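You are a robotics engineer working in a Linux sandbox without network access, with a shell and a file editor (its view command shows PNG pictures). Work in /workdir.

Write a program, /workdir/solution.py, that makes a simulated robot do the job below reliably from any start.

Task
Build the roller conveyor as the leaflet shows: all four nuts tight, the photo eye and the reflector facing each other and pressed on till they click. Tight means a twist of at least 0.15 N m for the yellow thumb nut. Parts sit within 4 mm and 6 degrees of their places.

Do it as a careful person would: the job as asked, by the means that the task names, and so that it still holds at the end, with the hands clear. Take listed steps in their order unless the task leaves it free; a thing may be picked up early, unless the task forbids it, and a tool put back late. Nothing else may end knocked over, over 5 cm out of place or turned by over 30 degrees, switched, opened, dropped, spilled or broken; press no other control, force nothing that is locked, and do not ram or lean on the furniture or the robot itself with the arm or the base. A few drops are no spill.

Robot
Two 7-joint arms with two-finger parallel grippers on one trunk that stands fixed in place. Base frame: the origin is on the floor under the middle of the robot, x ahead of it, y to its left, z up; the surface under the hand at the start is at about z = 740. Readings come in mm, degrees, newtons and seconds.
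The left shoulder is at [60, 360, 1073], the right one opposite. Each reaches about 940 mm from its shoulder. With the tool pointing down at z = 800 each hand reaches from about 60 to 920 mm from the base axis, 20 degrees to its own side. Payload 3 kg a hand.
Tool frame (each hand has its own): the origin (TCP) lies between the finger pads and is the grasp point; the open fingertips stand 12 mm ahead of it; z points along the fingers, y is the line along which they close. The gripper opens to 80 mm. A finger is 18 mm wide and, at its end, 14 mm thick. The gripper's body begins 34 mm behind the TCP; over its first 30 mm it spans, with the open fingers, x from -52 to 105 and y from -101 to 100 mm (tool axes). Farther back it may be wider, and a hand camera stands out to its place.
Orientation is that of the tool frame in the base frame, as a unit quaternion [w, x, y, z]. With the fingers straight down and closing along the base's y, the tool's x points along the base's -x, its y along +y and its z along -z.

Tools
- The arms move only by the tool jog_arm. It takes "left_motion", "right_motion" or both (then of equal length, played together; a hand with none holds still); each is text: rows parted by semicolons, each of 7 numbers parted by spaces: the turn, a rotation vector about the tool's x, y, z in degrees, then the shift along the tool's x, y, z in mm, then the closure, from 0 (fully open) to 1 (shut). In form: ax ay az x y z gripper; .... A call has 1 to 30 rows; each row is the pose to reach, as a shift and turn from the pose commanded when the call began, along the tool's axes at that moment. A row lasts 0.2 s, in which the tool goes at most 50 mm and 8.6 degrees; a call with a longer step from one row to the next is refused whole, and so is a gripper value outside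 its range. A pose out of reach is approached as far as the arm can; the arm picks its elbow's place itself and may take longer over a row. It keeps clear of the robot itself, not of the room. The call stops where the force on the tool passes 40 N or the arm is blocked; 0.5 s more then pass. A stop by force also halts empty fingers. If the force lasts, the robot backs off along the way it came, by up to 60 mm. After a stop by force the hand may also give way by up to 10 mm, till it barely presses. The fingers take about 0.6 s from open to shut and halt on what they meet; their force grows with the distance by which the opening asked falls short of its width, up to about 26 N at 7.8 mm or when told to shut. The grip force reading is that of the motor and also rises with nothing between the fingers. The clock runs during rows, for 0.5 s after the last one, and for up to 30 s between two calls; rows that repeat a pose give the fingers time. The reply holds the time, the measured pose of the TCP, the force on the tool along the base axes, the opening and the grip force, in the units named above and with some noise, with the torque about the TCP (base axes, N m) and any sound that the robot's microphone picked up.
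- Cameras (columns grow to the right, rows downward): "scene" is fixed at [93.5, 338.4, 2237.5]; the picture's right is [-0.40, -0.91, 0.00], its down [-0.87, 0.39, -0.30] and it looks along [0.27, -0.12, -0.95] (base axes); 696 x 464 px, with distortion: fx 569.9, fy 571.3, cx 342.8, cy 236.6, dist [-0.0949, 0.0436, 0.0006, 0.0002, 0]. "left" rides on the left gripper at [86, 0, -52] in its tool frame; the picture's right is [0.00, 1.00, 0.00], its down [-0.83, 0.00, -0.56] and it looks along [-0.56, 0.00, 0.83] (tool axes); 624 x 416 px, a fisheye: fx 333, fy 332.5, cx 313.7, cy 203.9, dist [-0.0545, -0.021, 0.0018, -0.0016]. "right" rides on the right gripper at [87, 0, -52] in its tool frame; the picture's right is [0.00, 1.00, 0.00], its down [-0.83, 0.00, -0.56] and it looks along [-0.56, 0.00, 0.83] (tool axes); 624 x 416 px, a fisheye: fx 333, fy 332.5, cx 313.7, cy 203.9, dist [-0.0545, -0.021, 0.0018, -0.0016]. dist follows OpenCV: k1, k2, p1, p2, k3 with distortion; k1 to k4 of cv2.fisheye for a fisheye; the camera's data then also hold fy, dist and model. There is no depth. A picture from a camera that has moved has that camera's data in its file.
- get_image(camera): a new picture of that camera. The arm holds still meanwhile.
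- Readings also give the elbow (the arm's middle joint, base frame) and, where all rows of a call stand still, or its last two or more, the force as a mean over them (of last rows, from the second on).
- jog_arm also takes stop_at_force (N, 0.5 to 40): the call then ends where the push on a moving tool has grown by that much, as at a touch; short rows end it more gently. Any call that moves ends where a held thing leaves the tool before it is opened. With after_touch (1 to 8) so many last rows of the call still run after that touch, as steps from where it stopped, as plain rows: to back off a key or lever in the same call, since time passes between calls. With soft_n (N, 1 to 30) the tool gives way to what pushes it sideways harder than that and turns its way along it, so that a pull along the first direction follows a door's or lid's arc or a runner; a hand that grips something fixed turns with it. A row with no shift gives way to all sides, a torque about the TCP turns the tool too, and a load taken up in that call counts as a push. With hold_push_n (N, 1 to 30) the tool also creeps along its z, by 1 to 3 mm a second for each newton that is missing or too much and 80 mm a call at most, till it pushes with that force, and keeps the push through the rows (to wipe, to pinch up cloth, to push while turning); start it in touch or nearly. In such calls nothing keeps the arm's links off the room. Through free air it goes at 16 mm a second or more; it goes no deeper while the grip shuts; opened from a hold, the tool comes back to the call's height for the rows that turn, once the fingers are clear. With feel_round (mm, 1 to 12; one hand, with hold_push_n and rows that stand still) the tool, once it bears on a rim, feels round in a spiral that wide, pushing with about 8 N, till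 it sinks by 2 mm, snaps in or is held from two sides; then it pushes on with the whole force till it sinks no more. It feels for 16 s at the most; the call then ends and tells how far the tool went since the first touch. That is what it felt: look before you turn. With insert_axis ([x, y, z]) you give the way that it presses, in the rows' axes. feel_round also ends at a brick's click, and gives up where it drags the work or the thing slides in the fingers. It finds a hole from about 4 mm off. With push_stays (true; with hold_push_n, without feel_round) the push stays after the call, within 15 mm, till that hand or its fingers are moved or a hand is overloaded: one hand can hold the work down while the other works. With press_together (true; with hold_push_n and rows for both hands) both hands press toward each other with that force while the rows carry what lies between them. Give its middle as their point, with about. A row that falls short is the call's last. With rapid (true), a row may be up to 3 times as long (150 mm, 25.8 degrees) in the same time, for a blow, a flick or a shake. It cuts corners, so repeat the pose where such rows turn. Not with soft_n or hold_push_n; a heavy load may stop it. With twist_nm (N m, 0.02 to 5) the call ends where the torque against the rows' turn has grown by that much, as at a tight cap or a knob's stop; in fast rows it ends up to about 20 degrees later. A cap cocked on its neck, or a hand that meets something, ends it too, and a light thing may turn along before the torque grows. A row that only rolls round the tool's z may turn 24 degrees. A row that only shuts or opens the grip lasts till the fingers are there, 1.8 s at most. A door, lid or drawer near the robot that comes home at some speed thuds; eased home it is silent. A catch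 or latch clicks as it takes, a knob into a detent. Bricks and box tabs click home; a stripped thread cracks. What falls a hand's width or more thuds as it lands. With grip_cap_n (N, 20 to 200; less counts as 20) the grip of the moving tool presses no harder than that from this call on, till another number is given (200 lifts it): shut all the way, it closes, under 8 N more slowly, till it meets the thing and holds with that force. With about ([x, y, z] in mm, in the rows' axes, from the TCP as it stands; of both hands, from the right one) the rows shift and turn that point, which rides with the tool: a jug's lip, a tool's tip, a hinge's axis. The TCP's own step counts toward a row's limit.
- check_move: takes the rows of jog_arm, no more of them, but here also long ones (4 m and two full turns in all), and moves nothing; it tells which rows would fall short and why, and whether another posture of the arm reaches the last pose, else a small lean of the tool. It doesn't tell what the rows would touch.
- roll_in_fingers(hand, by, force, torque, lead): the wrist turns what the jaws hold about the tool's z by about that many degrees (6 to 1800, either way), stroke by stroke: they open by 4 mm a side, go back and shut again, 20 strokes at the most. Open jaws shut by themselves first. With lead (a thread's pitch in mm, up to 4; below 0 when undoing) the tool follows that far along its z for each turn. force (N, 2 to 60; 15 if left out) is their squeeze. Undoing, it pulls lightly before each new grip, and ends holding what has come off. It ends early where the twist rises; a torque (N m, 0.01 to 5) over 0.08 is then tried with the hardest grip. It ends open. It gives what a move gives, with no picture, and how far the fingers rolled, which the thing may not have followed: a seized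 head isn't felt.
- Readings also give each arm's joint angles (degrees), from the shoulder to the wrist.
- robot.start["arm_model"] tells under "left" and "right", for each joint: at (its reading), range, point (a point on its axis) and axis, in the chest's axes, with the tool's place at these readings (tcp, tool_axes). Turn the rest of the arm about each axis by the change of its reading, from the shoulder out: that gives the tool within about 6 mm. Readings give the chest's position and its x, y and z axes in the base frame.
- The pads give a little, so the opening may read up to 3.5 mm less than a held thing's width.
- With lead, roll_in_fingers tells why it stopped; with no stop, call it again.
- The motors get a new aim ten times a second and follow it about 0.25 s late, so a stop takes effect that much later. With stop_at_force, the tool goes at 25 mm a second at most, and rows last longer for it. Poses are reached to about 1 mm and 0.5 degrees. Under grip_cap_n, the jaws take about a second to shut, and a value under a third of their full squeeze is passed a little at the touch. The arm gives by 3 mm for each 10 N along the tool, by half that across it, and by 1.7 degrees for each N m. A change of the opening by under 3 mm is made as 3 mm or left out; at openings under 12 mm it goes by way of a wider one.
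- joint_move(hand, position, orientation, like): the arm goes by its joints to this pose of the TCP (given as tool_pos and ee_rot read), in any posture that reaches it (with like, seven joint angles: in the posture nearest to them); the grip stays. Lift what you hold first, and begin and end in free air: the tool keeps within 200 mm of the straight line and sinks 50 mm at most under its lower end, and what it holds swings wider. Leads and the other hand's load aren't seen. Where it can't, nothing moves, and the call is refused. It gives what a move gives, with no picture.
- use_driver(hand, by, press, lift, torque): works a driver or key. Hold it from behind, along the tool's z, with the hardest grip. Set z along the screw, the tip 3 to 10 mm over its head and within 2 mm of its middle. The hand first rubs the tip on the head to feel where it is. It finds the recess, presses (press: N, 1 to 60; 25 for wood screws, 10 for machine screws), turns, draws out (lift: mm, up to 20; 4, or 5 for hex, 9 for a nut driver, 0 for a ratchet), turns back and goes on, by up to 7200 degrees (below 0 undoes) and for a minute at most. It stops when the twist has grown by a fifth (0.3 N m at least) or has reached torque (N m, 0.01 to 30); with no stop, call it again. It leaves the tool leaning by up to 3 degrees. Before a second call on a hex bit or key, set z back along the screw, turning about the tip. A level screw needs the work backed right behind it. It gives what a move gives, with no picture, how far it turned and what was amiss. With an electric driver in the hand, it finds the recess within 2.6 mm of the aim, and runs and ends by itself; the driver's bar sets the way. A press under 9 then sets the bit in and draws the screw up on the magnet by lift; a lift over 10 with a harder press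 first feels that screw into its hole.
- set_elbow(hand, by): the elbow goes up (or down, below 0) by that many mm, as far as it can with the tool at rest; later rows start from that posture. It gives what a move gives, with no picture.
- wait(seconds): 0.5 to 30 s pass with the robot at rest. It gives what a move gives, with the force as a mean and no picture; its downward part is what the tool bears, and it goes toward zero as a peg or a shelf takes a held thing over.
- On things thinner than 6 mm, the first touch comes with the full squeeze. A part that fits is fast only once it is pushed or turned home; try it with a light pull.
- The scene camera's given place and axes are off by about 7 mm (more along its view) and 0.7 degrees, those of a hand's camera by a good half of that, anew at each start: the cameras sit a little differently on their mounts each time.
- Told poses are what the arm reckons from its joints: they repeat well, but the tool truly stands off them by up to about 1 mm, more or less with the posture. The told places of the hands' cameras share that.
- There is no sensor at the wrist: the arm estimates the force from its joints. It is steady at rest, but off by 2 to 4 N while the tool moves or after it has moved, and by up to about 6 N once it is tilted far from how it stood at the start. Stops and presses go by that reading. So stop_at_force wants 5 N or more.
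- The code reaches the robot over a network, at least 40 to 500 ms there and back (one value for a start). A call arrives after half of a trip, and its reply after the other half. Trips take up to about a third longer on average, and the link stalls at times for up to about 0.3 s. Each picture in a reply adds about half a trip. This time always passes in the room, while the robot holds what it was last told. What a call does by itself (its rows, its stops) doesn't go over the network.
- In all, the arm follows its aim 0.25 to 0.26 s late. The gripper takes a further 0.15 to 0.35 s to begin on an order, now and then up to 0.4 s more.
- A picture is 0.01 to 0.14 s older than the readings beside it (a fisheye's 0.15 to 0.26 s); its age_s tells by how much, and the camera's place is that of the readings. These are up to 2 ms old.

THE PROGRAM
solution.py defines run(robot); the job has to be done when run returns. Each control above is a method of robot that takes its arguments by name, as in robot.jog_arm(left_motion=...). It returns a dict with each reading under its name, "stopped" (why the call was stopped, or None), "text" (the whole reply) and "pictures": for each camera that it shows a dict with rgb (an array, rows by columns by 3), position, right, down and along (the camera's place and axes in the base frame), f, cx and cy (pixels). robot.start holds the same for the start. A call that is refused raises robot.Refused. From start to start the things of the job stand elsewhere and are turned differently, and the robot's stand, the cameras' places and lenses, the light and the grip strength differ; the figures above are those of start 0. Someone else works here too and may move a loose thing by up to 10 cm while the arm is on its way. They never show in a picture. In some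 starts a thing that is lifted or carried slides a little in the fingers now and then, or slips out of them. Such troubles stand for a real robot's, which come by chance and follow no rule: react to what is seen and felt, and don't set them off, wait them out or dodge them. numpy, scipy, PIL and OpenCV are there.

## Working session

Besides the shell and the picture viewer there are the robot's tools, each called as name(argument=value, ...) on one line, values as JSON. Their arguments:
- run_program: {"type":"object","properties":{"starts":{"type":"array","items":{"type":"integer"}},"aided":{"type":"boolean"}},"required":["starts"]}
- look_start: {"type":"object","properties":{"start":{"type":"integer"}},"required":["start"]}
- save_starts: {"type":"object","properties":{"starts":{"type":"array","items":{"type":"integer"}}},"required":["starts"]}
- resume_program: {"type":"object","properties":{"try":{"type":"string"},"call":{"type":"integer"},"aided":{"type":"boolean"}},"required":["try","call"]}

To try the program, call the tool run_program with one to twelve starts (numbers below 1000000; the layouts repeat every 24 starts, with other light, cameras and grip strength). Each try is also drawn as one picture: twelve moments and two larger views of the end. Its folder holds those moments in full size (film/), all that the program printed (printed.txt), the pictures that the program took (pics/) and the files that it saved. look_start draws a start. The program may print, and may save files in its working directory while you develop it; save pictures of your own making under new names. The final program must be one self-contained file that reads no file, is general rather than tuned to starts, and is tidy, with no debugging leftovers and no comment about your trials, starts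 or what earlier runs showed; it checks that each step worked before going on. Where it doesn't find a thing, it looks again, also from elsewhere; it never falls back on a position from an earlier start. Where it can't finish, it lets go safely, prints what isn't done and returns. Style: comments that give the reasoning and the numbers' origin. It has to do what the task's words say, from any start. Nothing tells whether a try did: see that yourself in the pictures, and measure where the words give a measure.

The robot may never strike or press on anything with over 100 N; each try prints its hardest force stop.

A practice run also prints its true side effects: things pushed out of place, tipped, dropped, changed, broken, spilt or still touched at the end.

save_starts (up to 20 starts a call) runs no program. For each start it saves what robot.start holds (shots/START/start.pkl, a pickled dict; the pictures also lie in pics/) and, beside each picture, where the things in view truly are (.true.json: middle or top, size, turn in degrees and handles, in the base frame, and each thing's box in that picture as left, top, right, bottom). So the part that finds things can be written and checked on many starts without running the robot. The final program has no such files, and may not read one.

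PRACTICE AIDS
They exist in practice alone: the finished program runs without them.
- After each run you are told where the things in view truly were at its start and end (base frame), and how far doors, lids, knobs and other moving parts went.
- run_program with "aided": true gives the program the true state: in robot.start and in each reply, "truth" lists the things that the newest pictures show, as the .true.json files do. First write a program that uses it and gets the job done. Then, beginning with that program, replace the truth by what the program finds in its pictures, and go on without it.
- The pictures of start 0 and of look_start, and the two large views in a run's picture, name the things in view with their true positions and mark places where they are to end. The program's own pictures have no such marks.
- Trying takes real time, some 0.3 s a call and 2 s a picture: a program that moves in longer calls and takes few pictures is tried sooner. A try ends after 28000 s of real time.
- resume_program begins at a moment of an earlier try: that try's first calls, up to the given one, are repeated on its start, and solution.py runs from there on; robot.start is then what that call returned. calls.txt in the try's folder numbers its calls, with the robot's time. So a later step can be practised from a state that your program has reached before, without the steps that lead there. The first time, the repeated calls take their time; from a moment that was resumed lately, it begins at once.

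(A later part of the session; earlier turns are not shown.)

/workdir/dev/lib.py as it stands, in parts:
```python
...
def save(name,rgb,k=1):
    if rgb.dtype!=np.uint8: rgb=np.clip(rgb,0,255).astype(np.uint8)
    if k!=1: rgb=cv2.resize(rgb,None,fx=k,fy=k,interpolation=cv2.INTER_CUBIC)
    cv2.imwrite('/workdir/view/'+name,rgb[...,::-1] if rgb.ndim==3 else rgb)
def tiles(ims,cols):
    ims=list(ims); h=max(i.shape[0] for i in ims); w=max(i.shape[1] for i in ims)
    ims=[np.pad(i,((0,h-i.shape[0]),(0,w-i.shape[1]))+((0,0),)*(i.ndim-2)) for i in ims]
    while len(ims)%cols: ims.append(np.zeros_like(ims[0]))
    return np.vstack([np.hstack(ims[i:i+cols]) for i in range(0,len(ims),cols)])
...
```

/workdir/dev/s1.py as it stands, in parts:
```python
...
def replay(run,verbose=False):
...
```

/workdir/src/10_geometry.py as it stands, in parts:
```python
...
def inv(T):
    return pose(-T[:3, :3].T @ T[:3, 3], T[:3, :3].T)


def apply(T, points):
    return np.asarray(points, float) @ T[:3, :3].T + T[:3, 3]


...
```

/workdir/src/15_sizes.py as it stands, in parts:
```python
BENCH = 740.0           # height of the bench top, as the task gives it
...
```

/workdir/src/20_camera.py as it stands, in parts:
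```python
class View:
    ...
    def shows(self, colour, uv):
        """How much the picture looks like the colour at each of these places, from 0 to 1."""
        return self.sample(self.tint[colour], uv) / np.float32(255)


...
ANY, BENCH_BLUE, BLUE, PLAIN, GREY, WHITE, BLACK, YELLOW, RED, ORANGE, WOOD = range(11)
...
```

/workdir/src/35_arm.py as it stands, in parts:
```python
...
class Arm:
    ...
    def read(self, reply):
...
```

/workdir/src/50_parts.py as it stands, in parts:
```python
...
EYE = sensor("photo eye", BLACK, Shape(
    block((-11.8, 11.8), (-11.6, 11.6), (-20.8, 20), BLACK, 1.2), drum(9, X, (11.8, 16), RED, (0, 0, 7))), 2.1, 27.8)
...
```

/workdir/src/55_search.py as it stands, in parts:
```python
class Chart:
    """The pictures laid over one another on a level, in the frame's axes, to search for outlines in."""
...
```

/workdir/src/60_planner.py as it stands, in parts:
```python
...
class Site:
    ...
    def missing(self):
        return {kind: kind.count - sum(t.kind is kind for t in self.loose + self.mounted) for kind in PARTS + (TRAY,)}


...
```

```bash
cd /workdir; cat src/00_about.py src/10_geometry.py src/15_sizes.py src/20_camera.py; cat dev/s1.py dev/lib.py
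```

```text
"""Builds the roller conveyor as its leaflet shows.

How it goes about it:
1. It finds the frame by the hole grid of its plate. The grid also serves as a gauge for the two hand
   cameras, which sit a little differently on their mounts each time.
2. It reads from the leaflet which slots take the blue rollers and which post takes the reflector.
3. It goes over the bench and fits a model of each part to the pictures.
4. It mounts the parts in the leaflet's order: blue rollers, grey rollers, guide rails, thumb nuts,
   end stop, reflector, photo eye. A part that is hemmed in or lies the wrong way is first pushed
   free, set aside or turned. Each part is looked at anew before it is gripped, sighted in the
   fingers over its seat, and checked there by sight, and by its twist or click.
5. After any surprise it puts down what it holds, looks again and plans anew.

Lengths are in mm, angles in degrees, forces in N. A pose is a 4 x 4 matrix, in the base frame
unless said otherwise.
"""
from collections import Counter, namedtuple
from contextlib import contextmanager, suppress
from functools import cache, cached_property
from itertools import islice, product

import numpy as np
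import cv2
from scipy import ndimage
from scipy.optimize import least_squares
from scipy.spatial.transform import Rotation

X, Y, Z = np.eye(3)
CORNERS = np.array(list(product((-1, 1), repeat=3)))


def rot(axis, degrees):
    return Rotation.from_rotvec(np.asarray(axis, float) * np.radians(degrees)).as_matrix()


def turn_vector(R):
    return np.degrees(Rotation.from_matrix(R).as_rotvec())


def pose(p=(0, 0, 0), R=None):
    T = np.eye(4)
    T[:3, 3] = p
    if R is not None:
        T[:3, :3] = R
    return T


def nudge(v):
    """The pose of a shift v[:3] (mm) with a rotation vector v[3:] (degrees)."""
    return pose(v[:3], rot(v[3:6], 1))


def inv(T):
    return pose(-T[:3, :3].T @ T[:3, 3], T[:3, :3].T)


def apply(T, points):
    return np.asarray(points, float) @ T[:3, :3].T + T[:3, 3]


def shifted(T, d):
    return pose(T[:3, 3] + d, T[:3, :3])


def raised(T, level):
    return shifted(T, max(level - T[2, 3], 0) * Z)


def apart(A, B):
    """How far two poses lie apart, in mm and in degrees."""
    return norm(A[:3, 3] - B[:3, 3]), norm(turn_vector(A[:3, :3] @ B[:3, :3].T))


def heading(v):
    return np.degrees(np.arctan2(v[1], v[0]))


def wrap(degrees, period=360):
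    return (degrees + period / 2) % period - period / 2


def norm(v):
    return np.linalg.norm(v, axis=-1)


def hand_down(yaw=0.0, pitch=0.0):
    """Fingers down with the camera looking toward `yaw`; `pitch` swings the fingers that way too."""
    return rot(Z, yaw) @ rot(Y, -pitch) @ np.diag([-1.0, 1.0, -1.0])


def lean(T):
    """How many degrees the fingers of a hand pose (or of many) are off straight down."""
    return np.degrees(np.arccos(np.clip(-T[..., 2, 2], -1, 1)))


def level_frame(T):
    """Upright axes at a thing, with x along whichever of its own axes lies flattest."""
    return pose(T[:3, 3], rot(Z, heading(T[:3, 0] if abs(T[2, 0]) < 0.8 else T[:3, 2])))


def unit(v):
    return v / np.maximum(norm(v), 1e-9)[..., None]
BENCH = 740.0           # height of the bench top, as the task gives it

# The frame, measured from close pictures. Its origin is the middle of the plate's hole grid,
# x runs across the conveyor (away from the robot), y along it (to the left), z up.
PITCH = 12.7                                    # the plate has 15 x 28 square holes at half an inch
HOLE_X, HOLE_Y = (np.arange(15) - 7) * PITCH, (np.arange(28) - 13.5) * PITCH
PLATE_LEVEL = 11.3                              # of the holes above the bench
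BAR_X, BAR_TOP, AXLE = 52.0, 58.7, 50.7         # the two side bars, 12 thick, and the rollers' height
SLOT_Y = 150.0 - 38.0 * np.arange(8)            # roller slots, from the left
STOP_Y, STOP_SEAT = -150.0, 36.6                # the end stop's slot, and its underside when seated
STUD_Y, STUD_TOP = (131.0, -97.0), 81.2
POST_X, POST_Y, POST_SEAT, POST_TOP = 85.0, -40.0, 64.7, 73.0
LEAFLET_LEAN = 28.3                             # degrees back from upright
class View:
    """A picture with its lens; T carries the camera's axes (right, down, along) into the base frame."""

    def __init__(self, picture):
        self.rgb = np.ascontiguousarray(picture["rgb"][..., :3])
        u, _, vt = np.linalg.svd(np.array([picture[k] for k in ("right", "down", "along")], float).T)
        self.told = pose(picture["position"], u @ vt)
        self.T = self.told.copy()
        self.focal = np.array([picture["f"], picture.get("fy", picture["f"])], float)
        self.centre = np.array([picture["cx"], picture["cy"]], float)
        self.dist = np.array(picture["dist"], float)
        self.size = np.array(self.rgb.shape[1::-1])
        self.tool, self.opening = np.eye(4), 80.0       # the hand's pose and opening tell what it hides
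        self.neutral = None

    @cached_property
    def tint(self):
        return [np.rint(255 * image).astype(np.uint8) for image in tints(self.rgb, self.neutral)]     # as bytes, to save memory

    @cached_property
    def smooth(self):
        return cv2.GaussianBlur(self.rgb.astype(np.float32), (0, 0), 0.6)

    @property
    def eye(self):
        return self.T[:3, 3]

    def project(self, points, T=None):
        T = self.T if T is None else T
        q = (np.asarray(points, float) - T[:3, 3]) @ T[:3, :3]
        r = np.maximum(np.hypot(q[..., 0], q[..., 1]), 1e-9)
        angle = np.arctan2(r, q[..., 2])
        inside = np.minimum(angle, 1.2)             # the lens polynomial folds back farther out
        scale = (angle + inside ** 3 * np.polyval(self.dist[::-1], inside ** 2)) / r
        return q[..., :2] * scale[..., None] * self.focal + self.centre

    def inside(self, uv, margin=3):
        """Within the picture and within the lens's bright circle, which ends at about 0.98 rad."""
        return ((uv >= margin) & (uv <= self.size - 1 - margin)).all(-1) & (norm((uv - self.centre) / self.focal) < 0.93)

    def sees(self, points, screens=None):
        """Whether each point is in the picture, and behind neither the hand nor one of the boxes `screens`."""
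        seen = self.inside(self.project(points))
        screens = hand_screens(self.opening).moved(self.tool) + (screens or Boxes())
        seen[seen] = ~screens.hide(self.eye, points[seen])
        return seen

    @staticmethod
    def sample(image, uv):
        flat = uv.astype(np.float32).reshape(-1, uv.shape[-2], 2)
        out = cv2.remap(image, flat[..., 0], flat[..., 1], cv2.INTER_LINEAR, borderMode=cv2.BORDER_CONSTANT)
        return out.reshape(uv.shape[:-1] + image.shape[2:])

    def shows(self, colour, uv):
        """How much the picture looks like the colour at each of these places, from 0 to 1."""
        return self.sample(self.tint[colour], uv) / np.float32(255)


def sheet(T, xs, ys):
    """The points (x, y, 0) of the frame T as a raster: rows go with x, columns with y."""
    return T[:3, 3] + np.asarray(xs)[:, None, None] * T[:3, 0] + np.asarray(ys)[None, :, None] * T[:3, 1]


ANY, BENCH_BLUE, BLUE, PLAIN, GREY, WHITE, BLACK, YELLOW, RED, ORANGE, WOOD = range(11)


def shades(rgb):
    """Log red over green, log blue over green and log green: the first two don't change with the light."""
    r, g, b = np.log(cv2.GaussianBlur(rgb.astype(np.float32), (0, 0), 0.7) + 1).transpose(2, 0, 1)
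    return np.stack([r - g, b - g, g], -1)


def camera_shade(views, plate):
    """How one camera renders things: its colour cast by the plate's bare metal, its brightness by the bench."""
    metal = sheet(plate, HOLE_X[1:] - PITCH / 2, HOLE_Y[1:] - PITCH / 2)
    ground = sheet(shifted(plate, -PLATE_LEVEL * Z), np.arange(-240, 90, 6.0), np.r_[-480:-200:6.0, 200:480:6.0])
    metal, ground = (np.median(np.vstack([v.sample(shades(v.rgb), v.project(points))[v.sees(points)] for v in views]), 0)
                     for points in (metal, ground))
    return np.array([metal[0] + 0.05, metal[1], ground[2]], np.float32)     # the metal is a little less red than white


def tints(rgb, neutral):
    """For each pixel, how much it looks like each of the colours above, from 0 to 1.

    The bounds lie midway between the colours that the parts show. The bench, 0.19 less red and
    0.18 bluer than white, is the measure of lightness in each picture."""
    shade = shades(rgb) - neutral
    on_bench = (np.abs(shade[..., :2] - (-0.19, 0.18)) < 0.07).all(-1) & (shade[..., 2] > -1.2)
    light = shade[..., 2] - (np.median(shade[on_bench, 2]) if on_bench.sum() > 3000 else 0)
    redness = shade[..., 0]
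    warmth = redness - shade[..., 1]
    hue = redness / np.maximum(warmth, 0.2)

    def above(value, bound, blur):
        return np.clip(0.5 + (value - bound) / blur, 0, 1)

    plain = above(warmth, -0.18, 0.16) * above(-warmth, -0.3, 0.2)
    warm = above(warmth, 0.45, 0.3)
    amber = above(hue, 0.25, 0.1) * above(-hue, -0.68, 0.15)
    return [0 * light, above(-warmth, 0.18, 0.16) * above(warmth, -0.68, 0.25), above(-warmth, 0.68, 0.25), plain,
            plain * above(light, -0.55, 0.3) * above(-light, -0.68, 0.2), plain * above(light, 0.35, 0.3),
            plain * above(-light, 0.1, 0.4), warm * above(-hue, -0.25, 0.1), warm * above(hue, 0.68, 0.15),
            amber * above(redness, 0.41, 0.12), amber * above(warmth, 0.3, 0.2) * above(-redness, -0.52, 0.12)]
exec(open('dev/lib.py').read())
def replay(run,verbose=False):
    R=Run(run); n=R.snaps[0]['n']; B=R.builder(n); B=R.builder(n) ; site=B.site; site.loose=[]
    m=int(re.search(r'\[(\d+) \d+s\] bench',open(R.d+'/log.txt').read())[1])
    V=[R.view(k) for k in R.meta if m<k<=n]; B.lookout.look_at=lambda *a,**k: []
    idf=B.lookout.identify; rec=[]
    def ident(kind,spot,views,*a):
        T,s=idf(kind,spot,views,*a)
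        if views: rec.append((kind,T,s))
        if verbose and views: print(kind.name,spot[:3,3],T[:3,3],T[2,:3],'%.2f'%s)
        return (T,s) if views else rec[-1][1:]
    B.lookout.identify=ident
    T,half=site.bench; B.lookout.add_things(V,T[:3,3],half); return B,V,rec
if len(sys.argv)>1:
    B,V,rec=replay(sys.argv[1],True)
    p=np.array(eval(sys.argv[2])); sc=B.site.frame+B.site.tall
    T=[r[1] for r in rec if norm(r[1][:3,3]-p)<20]
    save('q.png',tiles([draw(v,EYE.shape if T else None,T[0] if T else pose(p),50) for v in best_views(V,p,sc,4)],4))
import glob,json,pickle,time,sys,re
for f in sorted(glob.glob('/workdir/src/[0-9]*.py')): exec(compile(open(f).read(),f,'exec'))
np.set_printoptions(suppress=True,precision=2,linewidth=170)
def picture(path):
    path=path[:-4] if path.endswith('.png') else path
    d=json.load(open(path+'.json')); d['rgb']=cv2.imread(path+'.png')[...,::-1].copy(); return d
def save(name,rgb,k=1):
    if rgb.dtype!=np.uint8: rgb=np.clip(rgb,0,255).astype(np.uint8)
    if k!=1: rgb=cv2.resize(rgb,None,fx=k,fy=k,interpolation=cv2.INTER_CUBIC)
    cv2.imwrite('/workdir/view/'+name,rgb[...,::-1] if rgb.ndim==3 else rgb)
def tiles(ims,cols):
    ims=list(ims); h=max(i.shape[0] for i in ims); w=max(i.shape[1] for i in ims)
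    ims=[np.pad(i,((0,h-i.shape[0]),(0,w-i.shape[1]))+((0,0),)*(i.ndim-2)) for i in ims]
    while len(ims)%cols: ims.append(np.zeros_like(ims[0]))
    return np.vstack([np.hstack(ims[i:i+cols]) for i in range(0,len(ims),cols)])
def label(im,s):
    im=np.ascontiguousarray(im); cv2.putText(im,str(s),(4,16),0,0.55,(255,255,0),2); return im
def six(T): return np.r_[T[:3,3],turn_vector(T[:3,:3])]
def start_truth(s):
    out=[]
    for c in ('scene','left','right'):
        for t in json.load(open(f'/workdir/shots/{s}/pics/000_{c}.true.json'))['things']:
            if not any(o['name']==t['name'] and o['centre']==t['centre'] for o in out): out.append(t)
    return out
def start(s): return pickle.load(open(f'/workdir/shots/{s}/start.pkl','rb'))
def tool_of(o,side):
    w,x,y,z=o[side+'_ee_rot']; return pose(o[side+'_tool_pos'],Rotation.from_quat([x,y,z,w]).as_matrix())
def survey(s):
    f=glob.glob(f'/workdir/runs/00[89]_start{s}/survey.pkl')
    if not f: return None
    out=[]; st=start(s)
    for side,o in pickle.load(open(f[0],'rb')):
        v=View(o['pictures'][side]); v.side=side
        v.mount=inv(tool_of(st,side))@View(st['pictures'][side]).told
        v.tool=v.told@inv(v.mount)
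        out.append(v)
    return out
def world(s):
    C=pickle.load(open('/workdir/dev/calib.pkl','rb')).get(s)
    if C is None: return None,None
    V=survey(s)
    for v in V:
        E,b=C[v.side]; v.T=shifted(v.told@E,b); v.tool=shifted(v.tool,b)
    for side,ks in (('left',(0,1)),('right',(8,9))):
        b=bench_shade([V[k] for k in ks],C['plate'])
        for v in V:
            if v.side==side: v.bench=b
    return V,C['plate']
DEBUG=False
def draw(v,shape,T,r=40,screens=None,size=300,gamma=.7):
    uv=v.project(T[:3,3]); d=norm(v.eye-T[:3,3]); k=size/2/(333*r/d)
    M=np.array([[-k,0,size/2+k*uv[0]],[0,-k,size/2+k*uv[1]]])
    im=cv2.warpAffine(v.rgb,M,(size,size),flags=cv2.INTER_CUBIC); im=(255*(im/255)**gamma).astype(np.uint8)
    if shape is None: return im
    p,n,c=shape.outline(v,T,screens)
    for q,cc in zip(v.project(apply(T,p))@M[:,:2].T+M[:,2],c): cv2.circle(im,(int(q[0]*4),int(q[1]*4)),4,(0,255,0) if cc else (255,0,255),-1,shift=2)
    return im
KINDS={k.name:k for k in PARTS+(TRAY,)}; KINDS.update(rail=RAIL,nut=NUT)
def shot(path,s=0,state=None):
    side='left' if 'left' in path.split('/')[-1] else 'right'
    st=start(s); v=View(picture(path)); m=inv(tool_of(st,side))@View(st['pictures'][side]).told
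    C=pickle.load(open(state or '/workdir/dev/state0.pkl','rb')); mount,b=C[side]
    v.tool=shifted(v.told@inv(m),b); v.T=v.tool@mount; v.bench=shot.bench[side]; return v
def records(path):
    out=[]
    with open(path,'rb') as f:
        while True:
            try: out.append(pickle.load(f))
            except EOFError: return out
def rundir(r): return glob.glob(f'/workdir/runs/{r}' if '_' in str(r) else f'/workdir/runs/*_start{r}')[-1] if '_' in str(r) else sorted(glob.glob(f'/workdir/runs/*_start{r}'))[-1]
class Run:
    def __init__(s,r):
        s.d=rundir(r); s.replies=records(s.d+'/replies.pkl'); s.meta={m['n']:m for m in records(s.d+'/views.pkl')}; s.snaps=records(s.d+'/snaps.pkl')
        s.start=s.replies[0][2]; s.Refused=KeyError
        if glob.glob(s.d+'/origin.txt'):
            o=Run(open(s.d+'/origin.txt').read()); s.start=o.start; n0=min([x['n'] for x in s.snaps]+[n-2 for n in s.meta]); s.replies=[None]*n0+s.replies
        else:
            for c in s.start['pictures']: s.start['pictures'][c]=picture(f'{s.d}/pics/000_{c}')
        s.files=sorted(glob.glob(s.d+'/pics/*.png'),key=lambda f:int(f.split('/')[-1].split('_')[0]))
        s.neutral={}
        if any('bench' in m for m in s.meta.values()):
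            f=s.d+'/neutral.pkl'
            if not glob.glob(f): pickle.dump({side:camera_shade([s.view(n) for n,m in s.meta.items() if m['side']==side and m['bench'] is None][-5:],s.snaps[0]['site']['plate']) for side in ('left','right')},open(f,'wb'))
            s.neutral=pickle.load(open(f,'rb'))
            for m in s.meta.values(): m['neutral']=None if m['bench'] is None else s.neutral[m['side']]
    def view(s,n):
        m=s.meta[n]; v=View(picture(s.files[list(s.meta).index(n)-len(s.meta)])); vars(v).update(m); return v
    def builder(s,n):
        S=[x for x in s.snaps if x['n']<=n][-1]; B=Builder(s); site=B.site
        for k,v in S['site'].items(): setattr(site,k,Boxes(v) if k in ('frame','tall','walls') else v)
        def th(d): t=Thing(KINDS[d['kind']],d['T']); vars(t).update({k:v for k,v in d.items() if k!='kind'}); return t
        site.loose=[th(d) for d in S['loose']]; site.mounted=[th(d) for d in S['mounted']]; site.lost=[th(d) for d in S['lost'] if isinstance(d,dict)]; site.doubts=[]
        for a,d in zip(B.arms,S['arms']): vars(a).update(d); a.neutral=s.neutral.get(a.side,a.neutral); a.load=None if d['load'] is None else site.loose[d['load']]
        B.n=S['n']; return B
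    def truth(s,n): return s.replies[n][2].get('truth')
```

```bash
cd /workdir; cat src/45_shapes.py src/50_parts.py
```

```text
class Prism:
    """A convex piece of a part: its face planes, and sample points on its edges and faces."""

    def __init__(self, outline, low, high, colour, T=np.eye(4)):
        a = np.c_[outline, np.zeros(len(outline))]
        b = np.roll(a, -1, 0)
        side = np.cross(b - a, Z) / norm(b - a)[:, None]
        edges, faces = [], []           # (point, tangent, one face's normal, the other's), (point, normal)

        def steps(length, spacing):
            n = max(int(length / spacing), 1)
            return (np.arange(n) + 0.5) / n

        marks = np.diff(np.r_[0, np.cumsum(norm(b - a))] // 3)      # about one edge point in 3 mm all round
        for i, n in enumerate(side):
            length = norm(b[i] - a[i])
            if high - low > 1:
                edges += [(a[i] + Z * (low + s * (high - low)), Z, side[i - 1], n) for s in steps(high - low, 3)]
                if length > 5 or (i % 3 == 0 and len(a) > 8):
                    faces += [(a[i] + t * (b[i] - a[i]) + Z * (low + s * (high - low)), n)
                              for s in steps(high - low, 5) for t in steps(length, 5)]
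            for z, cap in ((low, -Z), (high, Z)) if marks[i] or high - low < 1 else ():
                edges += [(a[i] + t * (b[i] - a[i]) + z * Z, (b[i] - a[i]) / length, n, cap) for t in steps(length, 3)]
        corner, span = a.min(0), a.max(0) - a.min(0)
        for p in (corner + span * (s, t, 0) for s in steps(span[0], 4) for t in steps(span[1], 4)):
            if (((p - a) * side).sum(1) < -1).all():
                faces += [(p + low * Z, -Z), (p + high * Z, Z)]
        self.edges, self.faces = np.array(edges) @ T[:3, :3].T, np.array(faces).reshape(-1, 2, 3) @ T[:3, :3].T
        self.edges[:, 0] += T[:3, 3]
        self.faces[:, 0] += T[:3, 3]
        self.normals = np.vstack([side, -Z, Z]) @ T[:3, :3].T
        self.offsets = np.r_[(side * a).sum(1), -low, high] + self.normals @ T[:3, 3]
        self.colour = colour
        middle, half = T @ pose(corner + span / 2 + Z * (low + high) / 2), (span + Z * (high - low)) / 2
        # Two crossed boxes cover a thick drum more closely than one.
        cuts = [(1, 0.71, 1), (0.71, 1, 1)] if len(a) > 8 and half[0] > 9 and half[2] > 2 else [(1, 1, 1)]
        self.boxes = Boxes((middle, half * cut) for cut in cuts if half.min() > 0.5)

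    def hides(self, eye, points):
        room, rate = self.offsets - 0.02 - self.normals @ eye, (points - eye) @ self.normals.T + 1e-9
        t = room / rate
        enter, leave = np.where(rate < 0, t, 0).max(1), np.where(rate > 0, t, 9).min(1)
        return (enter < leave) & (enter < 0.999)


def block(xs, ys, zs, colour, bevel=0.0):
    corners = np.array([(xs[0], ys[0]), (xs[1], ys[0]), (xs[1], ys[1]), (xs[0], ys[1])], float)
    if bevel:
        corners = [c + bevel * unit(corners[(i + d) % 4] - c) for i, c in enumerate(corners) for d in (-1, 1)]
    return Prism(corners, *zs, colour)


def drum(radius, axis, span, colour, at=(0, 0, 0)):
    angle = np.arange(30) * np.pi / 15
    R = np.eye(3) if axis is Z else rot(Y, 90)
    return Prism(radius * np.c_[np.cos(angle), np.sin(angle)], *span, colour, pose(at, R))


class Shape:
    """A part's form as prisms. Those thinner than a millimetre are marks on it, such as the mouth of a hole."""

    def __init__(self, *pieces):
        self.pieces = pieces
        self.boxes = sum((p.boxes for p in pieces), Boxes())
        self.edges = np.vstack([p.edges for p in pieces])
        self.faces = np.vstack([p.faces for p in pieces])
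        self.edge_colour = np.concatenate([np.full(len(p.edges), p.colour) for p in pieces])
        self.face_colour = np.concatenate([np.full(len(p.faces), p.colour) for p in pieces])

    def open_to(self, view, T, points, screens):
        eye = apply(inv(T), view.eye)
        seen = view.sees(apply(T, points) + 0.8 * unit(view.eye - T[:3, 3]), screens)
        for piece in self.pieces:
            seen &= ~piece.hides(eye, points)
        return seen

    def outline(self, view, T, screens):
        """The edge points that show: place, outward direction in the picture, and the colour inside the rim."""
        p, tangent, one, other = self.edges.transpose(1, 0, 2)
        toward = unit(apply(inv(T), view.eye) - p)
        a, b = (one * toward).sum(1), (other * toward).sum(1)
        rim = (a > 0) != (b > 0)
        crease = (np.minimum(a, b) > 0.25) & ((one * other).sum(1) < 0.5)
        keep = np.flatnonzero(rim | crease)
        keep = keep[self.open_to(view, T, p[keep], screens)]
        uv = view.project(apply(T, p[keep]))
        along = unit(view.project(apply(T, p[keep] + 0.1 * tangent[keep])) - uv)
        normal = along[:, ::-1] * (1, -1)
        outward = view.project(apply(T, p[keep] + 0.1 * (one + other)[keep])) - uv
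        normal *= np.sign((normal * outward).sum(1) + 1e-12)[:, None]
        return p[keep], normal, self.edge_colour[keep] * rim[keep]

    def exposure(self, view, T, screens):
        """The share of the part's near side that the picture shows."""
        p, n = self.faces.transpose(1, 0, 2)
        facing = p[(unit(apply(inv(T), view.eye) - p) * n).sum(1) > 0.3]
        return self.open_to(view, T, facing, screens).mean()

    def likeness(self, views, T, screens=None, alone=False, shaded=False):
        """How well the part's colours show where it would be (0 to 1).

        alone: and not all round it too. shaded: under the hand, where white may look grey and grey black."""
        found, colours = [np.zeros(0)], [np.zeros(0, int)]
        for view in views:
            p, n = self.faces.transpose(1, 0, 2)
            keep = np.flatnonzero(((unit(apply(inv(T), view.eye) - p) * n).sum(1) > 0.3) & (self.face_colour != ANY))
            keep = keep[self.open_to(view, T, p[keep], screens)]
            for colour in set(self.face_colour[keep]):
                mine = p[keep[self.face_colour[keep] == colour]]
                sought = PLAIN if shaded and colour in (GREY, WHITE) else colour
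                found.append(view.shows(sought, view.project(apply(T, mine))[None])[0])
                colours.append(np.full(len(mine), colour))
            if alone:
                p, normal, colour = self.outline(view, T, screens)
                main = self.pieces[0].colour
                beyond = view.project(apply(T, p)) + normal * 3 * view.focal / norm(view.eye - T[:3, 3])
                if (colour == main).any():
                    found.append(1 - view.shows(main, beyond[None, colour == main])[0])
                    colours.append(np.full(len(found[-1]), ANY))
        found, colours = np.concatenate(found), np.concatenate(colours)
        if not len(found):
            return 0.0
        # Small patches of another colour, like the lens, tell a part's ends apart, so they count for more.
        weight = 1 / np.sqrt(np.bincount(colours)[colours] + 5)
        return float(found @ weight / weight.sum())


def fit(shape, T, views, doubt, axes=np.eye(3), screens=None, trust=0.0):
    """Moves a shape from the pose T till its edges lie on those of the pictures.

    doubt is how far T may be off along and about `axes` (mm, degrees; 0 holds it fixed). Returns the
    pose and how well it shows there (0 to 1), by the share of edge points that found an edge and by
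    the colours. Shade and glare change colours, so the more trust that it is there, the less they count."""
    doubt = np.array(doubt, float)
    free = np.flatnonzero(doubt)
    centre = pose(T[:3, 3], axes)
    dice = np.random.default_rng(0)

    def posed(x):
        change = np.zeros(6)
        change[free] = x * doubt[free]
        return centre @ nudge(change) @ inv(centre) @ T

    x, share = np.zeros(len(free)), 0.0
    for width in (1.0, 0.3, 0.0, 0.0):
        traces = [(view, *shape.outline(view, posed(x), screens)) for view in views]
        traces = [t for t in traces if len(t[1]) > 3]
        if sum(len(t[1]) for t in traces) < 12:
            return T, 0.0
        here, near = posed(x), [posed(x + 0.01 * e) for e in np.eye(len(x))]
        slopes = np.vstack([np.stack([((view.project(apply(N, p)) - view.project(apply(here, p))) * normal).sum(1)
                                      for N in near], 1) for view, p, normal, _ in traces]) / 0.01
        reach = int(np.clip(2.5 * width * np.percentile(norm(slopes), 90), 4, 60))
        strength, evidence = (np.vstack(e) for e in zip(*(
            across_edges(view, view.project(apply(here, p)), normal, colour, reach) for view, p, normal, colour in traces)))
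        rows = np.arange(len(slopes))
        if width:
            # A random search that narrows round its best guesses is not caught by a stray edge nearby.
            step, spread = np.zeros(len(x)), np.full(len(x), width)
            for _ in range(5):
                blur = max(0.25 * np.median(norm(slopes * spread)), 0.6)
                profile = ndimage.gaussian_filter1d(evidence, 2 * blur, axis=1) * np.sqrt(1 + blur * blur)
                tries = step + spread * dice.standard_normal((500, len(x)))
                at = np.clip(np.rint(2 * (tries @ slopes.T + reach)).astype(int), 0, 4 * reach)
                score = profile[rows, at].mean(1) - 0.004 * ((x + tries) ** 2).sum(1)
                best = tries[np.argsort(-score)[:20]]
                step, spread = best[:6].mean(0), 0.3 * spread + 0.8 * best.std(0)
        else:
            offsets = np.arange(-2 * reach, 2 * reach + 1) / 2
            peak = np.clip((strength * np.exp(-offsets ** 2 / 8)).argmax(1), 3, len(offsets) - 4)
            hill = strength[rows[:, None], peak[:, None] + np.arange(-3, 4)]
            hill = np.maximum(hill - 0.5 * hill.max(1, keepdims=True), 1e-6)
            miss = offsets[peak] + hill @ np.arange(-3, 4) / 2 / hill.sum(1)
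            sure, step = np.clip(evidence[rows, peak], 0, 1), np.zeros(len(x))
            for _ in range(6):
                # Neighbouring points err together, so each counts as if it were good to only 2 pixels.
                weight = sure / (1 + ((miss - slopes @ step) / 0.6) ** 2) / 4
                step = np.linalg.solve(slopes.T @ (weight[:, None] * slopes) + np.eye(len(x)), slopes.T @ (weight * miss) - x)
            found = (np.abs(miss - slopes @ step) < 1.2) & (sure > 0.2)
            # A long part that has slid along x still fits on its sides, so its ends have to show by themselves.
            ends = (slopes[:, 0] / np.abs(slopes[:, 0]).max()) ** 2
            share = np.clip(2 * (found @ ends + 1.5) / (ends.sum() + 1.5) - 0.2 if trust else 1, 0, found.mean())
        x = x + step
    return posed(x), np.sqrt(share * (trust + (1 - trust) * shape.likeness(views, posed(x), screens, shaded=trust > 0)))


def across_edges(view, uv, normal, colours, reach):
    """On lines across the edge points, in half pixels: the picture's slope, and the evidence for this edge."""
    lines = uv[:, None] + np.arange(-2 * reach - 3, 2 * reach + 4)[:, None] / 2 * normal[:, None]
    rgb = view.sample(view.smooth, lines)
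    strength = norm(rgb[:, 4:-2] - rgb[:, 2:-4])
    evidence = strength / (strength + 0.05 * (norm(rgb[:, 3:-3]) + 60))
    for colour in set(colours) - {ANY}:
        mine = colours == colour
        tint = view.shows(colour, lines[mine])
        evidence[mine] = 0.7 * evidence[mine] + 0.6 * (tint[:, :-6] - tint[:, 6:])
    return strength, evidence * view.inside(lines[:, 3:-3])
UPRIGHT = np.eye(3)


class Kind:
    """A sort of part.

    rests: the turns in which it can lie; twins: the turns that leave it looking the same;
    bulk: the half sizes of its body without pins or tabs; grips: (the hand's pose in the part's
    frame, the width between the pads, a cost, whether the part can be mounted in this grip);
    rise: how far over its seat it is clear of the frame; push: the force that seats it."""

    def __init__(self, name, count, colour, shape, rests, twins=(UPRIGHT,), bulk=(), grips=(), rise=0.0, push=0.0):
        self.name, self.count, self.colour, self.shape, self.rests = name, count, colour, shape, rests
        self.twins = np.array([pose(R=R) for R in twins])
        self.bulk, self.rise, self.push = np.array(bulk, float), rise, push
        self.grips, self.widths, self.costs, self.mounts = (np.array([grip[i] for grip in grips]) for i in range(4))
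        self.corners = np.vstack([apply(B, half * CORNERS) for B, half in shape.boxes.items])

    def lying(self, R, x=0.0, y=0.0, level=BENCH):
        return pose((x, y, level - (self.corners @ R[2]).min()), R)


PITCHES = (0, -15, 15, -30, 30, -45, 45)
END_FOR_END = (UPRIGHT, rot(Z, 180))


def side_grips(off_middle, heights, width):
    """For a long part that has fallen on its side. They leave room beside them for the other hand."""
    return [(pose(R=rot(X, -90) @ R) @ pose((off_middle, 0, z), hand_down()), width, z / 6, False)
            for z in heights for R in END_FOR_END]


def roller(name, count, colour):
    ends = [drum(radius, X, sorted((s * a, s * b)), tint)
            for s in (-1, 1) for radius, a, b, tint in ((10.4, 40, 43, BLACK), (3, 43, 56.5, ANY))]
    # With the TCP 5 mm over the axle the fingers just pass between two rollers in their slots.
    grips = [(pose((x, 0, z), hand_down(0, pitch)), 22, (x / 35) ** 2 + (z - 5) / 4, True)
             for x in (0, -14, 14, -28, 28) for z in (5, 7) for pitch in PITCHES]
    return Kind(name, count, colour, Shape(drum(11, X, (-40, 40), colour), *ends), [UPRIGHT],
                [rot(X, roll) @ R for roll in (0, -8, 8, -15, 15) for R in END_FOR_END], (43, 11, 11), grips, 17, 6)


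def sensor(name, colour, shape, face, thickness):
    """The sensors lie on their sides and stand on the posts, so the hand takes them at a slant."""
    def around(centre, R, width, cost, mounts):
        return [(pose(centre, R @ rot(Y, pitch)) @ pose((0, 0, -9)), width, cost, mounts) for pitch in range(0, 360, 15)]

    grips = []
    for R in END_FOR_END:
        for z, cost in ((4.5, 0), (9, 0.4), (12, 1)):
            grips += around((face, 0, z), R @ rot(Z, 90), thickness, cost, True)
            grips += around((0, 0, z), R, 24, cost, True)
    for R in (rot(X, 90), rot(X, -90)):
        grips += around((0, 0, 0), R, 42, 0.5, False)
    rests = [rot(Y, 90) @ rot(Z, turn) for turn in (90, -90, 0, 180)] + [UPRIGHT, rot(X, 180)]
    return Kind(name, 1, colour, shape, rests, bulk=(12 + 2 * face, 12, 21), grips=grips, rise=15, push=15)


# The parts as measured in close pictures. Long ones lie along their x; the two sensors stand along
# their z and look along their x.
BLUE_ROLLER, GREY_ROLLER = roller("blue roller", 2, BLUE), roller("grey roller", 6, GREY)
RAIL = Kind(
    "guide rail", 2, WHITE,
    Shape(block((-148, 148), (-7, 7), (-8, 8), WHITE),
          *(drum(3.7, Z, (z - 0.1, z + 0.1), ANY, (x, 0, 0)) for x in (-114, 114) for z in (-8, 8))),
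    [UPRIGHT, rot(X, 90)], END_FOR_END, (148, 7, 8),
    # Held off its middle toward the camera, the rail shows its near hole in the picture.
    [(pose((x, 0, 9), hand_down(0, pitch)), 14, ((x + 30) / 35) ** 2, x < 0 and abs(pitch) < 20)
     for x in (-38, -54, -70, 0) for pitch in PITCHES] + side_grips(40, (8, 12), 16), 28, 8)
NUT = Kind(
    "thumb nut", 4, YELLOW,
    Shape(drum(11.9, Z, (-3, 8), YELLOW), drum(8, Z, (-7.9, -3), ANY), drum(8, Z, (-8, -7.9), PLAIN),
          *(drum(3.1, Z, (z, z + 0.1), ANY) for z in (-8.1, 8))),
    [UPRIGHT, rot(X, 180), rot(Y, 90)], [rot(Z, yaw) for yaw in range(0, 360, 10)], (12.3, 12.3, 8),
    [(pose((0, 0, z), hand_down(0, pitch)), 24.6, (z - 7) / 4, pitch == 0 and z < 10)
     for z in (7, 9.5, 13) for pitch in PITCHES + (-8, 8, -22, 22)]
    # These four turn it by a quarter: from its back onto its rim, and from there onto its foot.
    + [(pose((-5 * np.sign(pitch), 0, z), hand_down(0, pitch)), 24.6, 1.5, False)
       for z, pitch in ((9.5, 45), (9.5, -45), (-9, 135), (-9, -135))], 13, 5)
STOP = Kind(
    "end stop", 1, RED,
    Shape(block((-45, 45), (-10, 10), (-23.7, 23.7), RED),
          *(block(xs, (-4, 4), (-12.9, 3.4), RED) for xs in ((-58, -45), (45, 58)))),
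    [UPRIGHT, rot(X, 90), rot(X, 180)], END_FOR_END, (45, 10, 23.7),
    [(pose((x, 0, 17), hand_down(0, pitch)), 20, (x / 20) ** 2, abs(x) < 20 and abs(pitch) < 20)
     for x in (0, -16, 16, -32, 32) for pitch in PITCHES] + side_grips(33, (6, 11, 15.5), 47.4), 18, 15)
EYE = sensor("photo eye", BLACK, Shape(
    block((-11.8, 11.8), (-11.6, 11.6), (-20.8, 20), BLACK, 1.2), drum(9, X, (11.8, 16), RED, (0, 0, 7))), 2.1, 27.8)
REFLECTOR = sensor("reflector", ORANGE, Shape(
    block((-11.8, 11.8), (-11.6, 11.6), (-20.8, -11), ORANGE, 1.2), block((-6.6, 6.8), (-11.6, 11.6), (-11, 20), ORANGE, 0.8),
    block((6.8, 7.1), (-10, 10), (-7.5, 19), GREY)), 0.2, 13.7)
TRAY = Kind("tray", 2, WOOD, Shape(block((-90, 90), (-39, 39), (-4, 4), WOOD)), [UPRIGHT])
TRAY_PEGS = Boxes(box((-80, 80), ys, (4, 9)) for ys in ((-37, -25), (25, 37)))
ROLLERS, SENSORS = (BLUE_ROLLER, GREY_ROLLER), (REFLECTOR, EYE)
PARTS = (RAIL, STOP, REFLECTOR, NUT, BLUE_ROLLER, GREY_ROLLER, EYE)


class Thing:
    def __init__(self, kind, T):
        self.kind, self.T = kind, T
        self.misses = 0         # failed tries to take it; each asks for more room at the next
        self.sought = False     # whether it has been looked for since it was lost

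    def boxes(self):
        return (self.kind.shape.boxes + (TRAY_PEGS if self.kind is TRAY else Boxes())).moved(self.T)


def all_boxes(things):
    return sum((thing.boxes() for thing in things), Boxes())


def leaflet_steps(blue_slots, reflector_side):
    """Steps 2 to 7 of the leaflet: for each sort of part its seats in the frame, in working order."""
    # Each grey roller goes next to one that is in, so that few have to pass between two neighbours.
    grey_slots = sorted(set(range(8)) - set(blue_slots), key=lambda i: min(abs(i - j) for j in blue_slots))
    middle = np.mean(STUD_Y)

    def post(side):
        return [pose((side * POST_X, POST_Y, POST_SEAT + 21), rot(Z, 90 + 90 * side))]

    return [(BLUE_ROLLER, [pose((0, SLOT_Y[i], AXLE)) for i in blue_slots]),
            (GREY_ROLLER, [pose((0, SLOT_Y[i], AXLE)) for i in grey_slots]),
            (RAIL, [pose((x, middle, BAR_TOP + 8), rot(Z, 90)) for x in (BAR_X, -BAR_X)]),
            (NUT, [pose((x, y, BAR_TOP + 24)) for x in (BAR_X, -BAR_X) for y in STUD_Y]),
            (STOP, [pose((0, STOP_Y, STOP_SEAT + 23.7))]),
            (REFLECTOR, post(reflector_side)), (EYE, post(-reflector_side))]
```

```bash
cd /workdir; cat > dev/s2.py <<'E'
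exec(open('dev/s1.py').read().split("if len(sys.argv)>1")[0])
run=sys.argv[1]
B,V,rec=replay(run); site=B.site
T,half=site.bench
x,y,_=apply(inv(site.plate),T[:3,3]); screens=site.frame+site.tall
ch=Chart(V,site.plate,BENCH+13,(x-half[0],x+half[0]),(y-half[1],y+half[1]),screens)
ims=[np.repeat(((ch.shows(*c)+1)*127)[...,None],3,2)[::-1,::-1] for c in ((BLACK,),(BLACK,GREY),(BLACK,RED),(PLAIN,RED))]
save('q.png',tiles(ims,2))
print([(t.kind.name,t.T[:3,3]) for t in site.loose if t.kind is EYE], site.missing())
E
OMP_NUM_THREADS=1 python dev/s2.py 035_start112 2>&1 | tail -5; sed -n 1,140p src/60_planner.py
```

```text
[] {<__main__.Kind object at 0x7f190e570410>: 0, <__main__.Kind object at 0x7f190e8628b0>: 0, <__main__.Kind object at 0x7f190f336f10>: 0, <__main__.Kind object at 0x7f190e862780>: 0, <__main__.Kind object at 0x7f190f2b7380>: 0, <__main__.Kind object at 0x7f190e570190>: 0, <__main__.Kind object at 0x7f190f33ab10>: 1, <__main__.Kind object at 0x7f190f337130>: 0}
PARK = {"left": pose((380, 420, 1100), hand_down(0, -10)), "right": pose((380, -370, 1100), hand_down(0, -10))}
GROUND = Boxes([box((-2000, 2000), (-2000, 2000), (BENCH - 200, BENCH))])
COLUMNS = Boxes(box((-100, 150), (y - 90, y + 90), (BENCH, 1160)) for y in (-360, 360))      # under the shoulders
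FINGER_PLAY = 6.0       # the least by which the fingers open wider than a part that they come down on


class Site:
    """What is known of the bench and the things on it."""

    def __init__(self):
        self.plate = self.bench = self.steps = None
        self.loose, self.mounted = [], []
        # Until they are found, the frame counts as a layer all over the bench and the leaflet as its far part.
        self.frame = Boxes([box((0, 1200), (-900, 900), (BENCH, 860))])
        self.tall = Boxes([box((780, 1200), (-900, 900), (BENCH, 1005))])
        self.walls = Boxes()
        self.lost = []          # things that have gone from their places
        self.doubts = []        # spots round which things may not lie as they are noted

    def things(self, *but):
        return self.frame + self.tall + all_boxes(t for t in self.loose + self.mounted if t not in but)

    def obstacles(self, *but):
        return self.things(*but) + self.walls + COLUMNS

    def around(self, arm, below=15):
        """What an arm's links may meet: the tall things, and the other arm where it waits, with some room below."""
        other = PARK["right" if arm.side == "left" else "left"]
        return self.tall + self.walls + Boxes([box((-330, 115), (-110, 110), (-below, 330))]).moved(pose(other[:3, 3]))

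    def inset(self, points):
        """How far points lie within the bench's edges."""
        T, half = self.bench
        return (half - np.abs(apply(inv(T), points)))[..., :2].min(-1)

    def strike_off(self, thing):
        self.loose.remove(thing)
        self.lost.append(thing)
        thing.sought = False

    def note(self, thing):
        """Adds a find. If one of its kind has gone, this is taken to be that one, with its failures."""
        lost = [other for other in self.lost if other.kind is thing.kind]
        if lost:
            former = min(lost, key=lambda other: apart(other.T, thing.T)[0])
            self.lost.remove(former)
            thing.misses = former.misses
        self.loose.append(thing)

    def has_room(self, kind, T):
        """Whether a thing can have its middle there: on the bench, and not within another thing."""
        others = all_boxes(t for t in self.loose + self.mounted if (t.kind is TRAY) == (kind is TRAY))
        return self.inset(T[:3, 3]) > 0 and (others + self.tall).gap(T[:3, 3]) > 4

    def empty_seats(self):
        """In working order: the sort of part, its seat, and all the seats of that step."""
        return [(kind, seat, seats) for kind, seats in self.steps for seat in seats if not self.occupant(seat)]

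    def occupant(self, seat):
        return next((thing for thing in self.mounted if apart(thing.T, self.plate @ seat)[0] < 1), None)

    def missing(self):
        return {kind: kind.count - sum(t.kind is kind for t in self.loose + self.mounted) for kind in PARTS + (TRAY,)}


Carry = namedtuple("Carry", "cost thing arm width take target")     # take: the hand's pose; target: the part's
Handover = namedtuple("Handover", "cost thing arm width take hands")
Push = namedtuple("Push", "cost thing arm start stroke")


class Planner:
    """Chooses grips and pushes. Everything stands on the bench, so a free pose is free from above too."""

    def __init__(self, site, arms):
        self.site, self.arms = site, arms
        self.dice = np.random.default_rng(0)

    def effort(self, arm, poses):
        """A cost for the arm's posture at each pose; infinite where it doesn't reach or has no room."""
        costs = np.full(len(poses), np.inf)
        wrist = poses[:, :3, 3] - 207 * poses[:, :3, 2] - arm.kin.shoulder
        # With the elbow folded the wrist stays 315 mm from the shoulder, and it has to pass there as it rises.
        near = np.flatnonzero((norm(wrist) < 830) & (norm(np.maximum(wrist, (-1e3, -1e3, 0))) > 315))
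        if len(near):
            q, reached = arm.kin.solve(poses[near])
            # An arm that worked under the other one could not rise from there.
            costs[near] = np.where(reached & (arm.kin.gap(q, self.site.around(arm, 360)) > 10), arm.kin.strain(q), np.inf)
        return costs

    def holds(self, kind, T, obstacles, usable=True, least=1.5, seated=False):
        """For each arm and each of the kind's grips: the cost of holding a part at the pose T, and the hand's pose."""
        H = T @ kind.twins[:, None] @ kind.grips
        cost = np.where((lean(H) < 62) & usable, kind.costs + (lean(H) / 45) ** 2, np.inf)
        own = kind.shape.boxes.moved(T) + GROUND
        for width in set(kind.widths):
            mine = np.isfinite(cost) & (kind.widths == width)
            # The seats leave little room by design, but there the hand's place is known best.
            hand = hand_boxes(width + (2 if seated else FINGER_PLAY))
            room = hand.clearance(H[mine], obstacles, 8.0)
            free = room > (0.5 if seated else least)
            free[free] = hand.clearance(H[mine][free], own, 2.0) > (0.5 if seated else 1.4)
            cost[mine] += np.where(free, (0.5 if seated else 3) * (1 - room / 8) ** 2, np.inf)
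        some, grips, result = np.isfinite(cost), np.arange(len(kind.grips)), {}
        for arm in self.arms:
            total = cost.copy()
            total[some] += self.effort(arm, H[some])
            result[arm] = total.min(0), H[total.argmin(0), grips]
        return result

    def seat_holds(self, kind, seat):
        return self.holds(kind, self.site.plate @ seat, self.site.obstacles(), kind.mounts, seated=True)

    def bench_holds(self, kind, R, usable=True):
        """Like seat_holds, for setting a part down in the turn R somewhere on the open bench."""
        H = kind.lying(R) @ kind.twins[:, None] @ kind.grips
        clear = np.any([hand_boxes(30).clearance(poses, GROUND, 2.0) > 1.4 for poses in H], 0) & usable
        return {arm: (np.where(clear, kind.costs + 5, np.inf), H[0]) for arm in self.arms}

    def takes(self, thing, T, obstacles):
        return self.holds(thing.kind, T, obstacles, least=1.5 + min(thing.misses, 4))

    def link(self, thing, takes, puts):
        """The cheapest way to take a thing and put it down with one arm in one grip, or None."""
        costs = np.array([takes[arm][0] + puts[arm][0] - thing.kind.costs for arm in self.arms])
        a, k = self.choose(costs, thing)
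        if not np.isfinite(costs[a, k]):
            return None
        take, put = takes[self.arms[a]][1][k], puts[self.arms[a]][1][k]
        return Carry(costs[a, k] + thing.misses, thing, self.arms[a], thing.kind.widths[k], take, put @ inv(take) @ thing.T)

    def choose(self, costs, thing):
        """The cheapest arm and way; after failures partly by chance, so that the same is not tried for ever."""
        luck = self.dice.random(costs.shape) + self.dice.random((len(costs), 1))
        return np.unravel_index((costs + max(thing.misses - 1, 0) * luck).argmin(), costs.shape)

    def worth(self, thing, T, obstacles, seat=None):
        """The cost of taking a thing at the pose T, and of mounting it: 5 more if that needs a change of grip."""
        takes = self.takes(thing, T, obstacles)
        taking = min(costs.min() for costs, _ in takes.values())
        direct = self.link(thing, takes, seat) if seat else None
```

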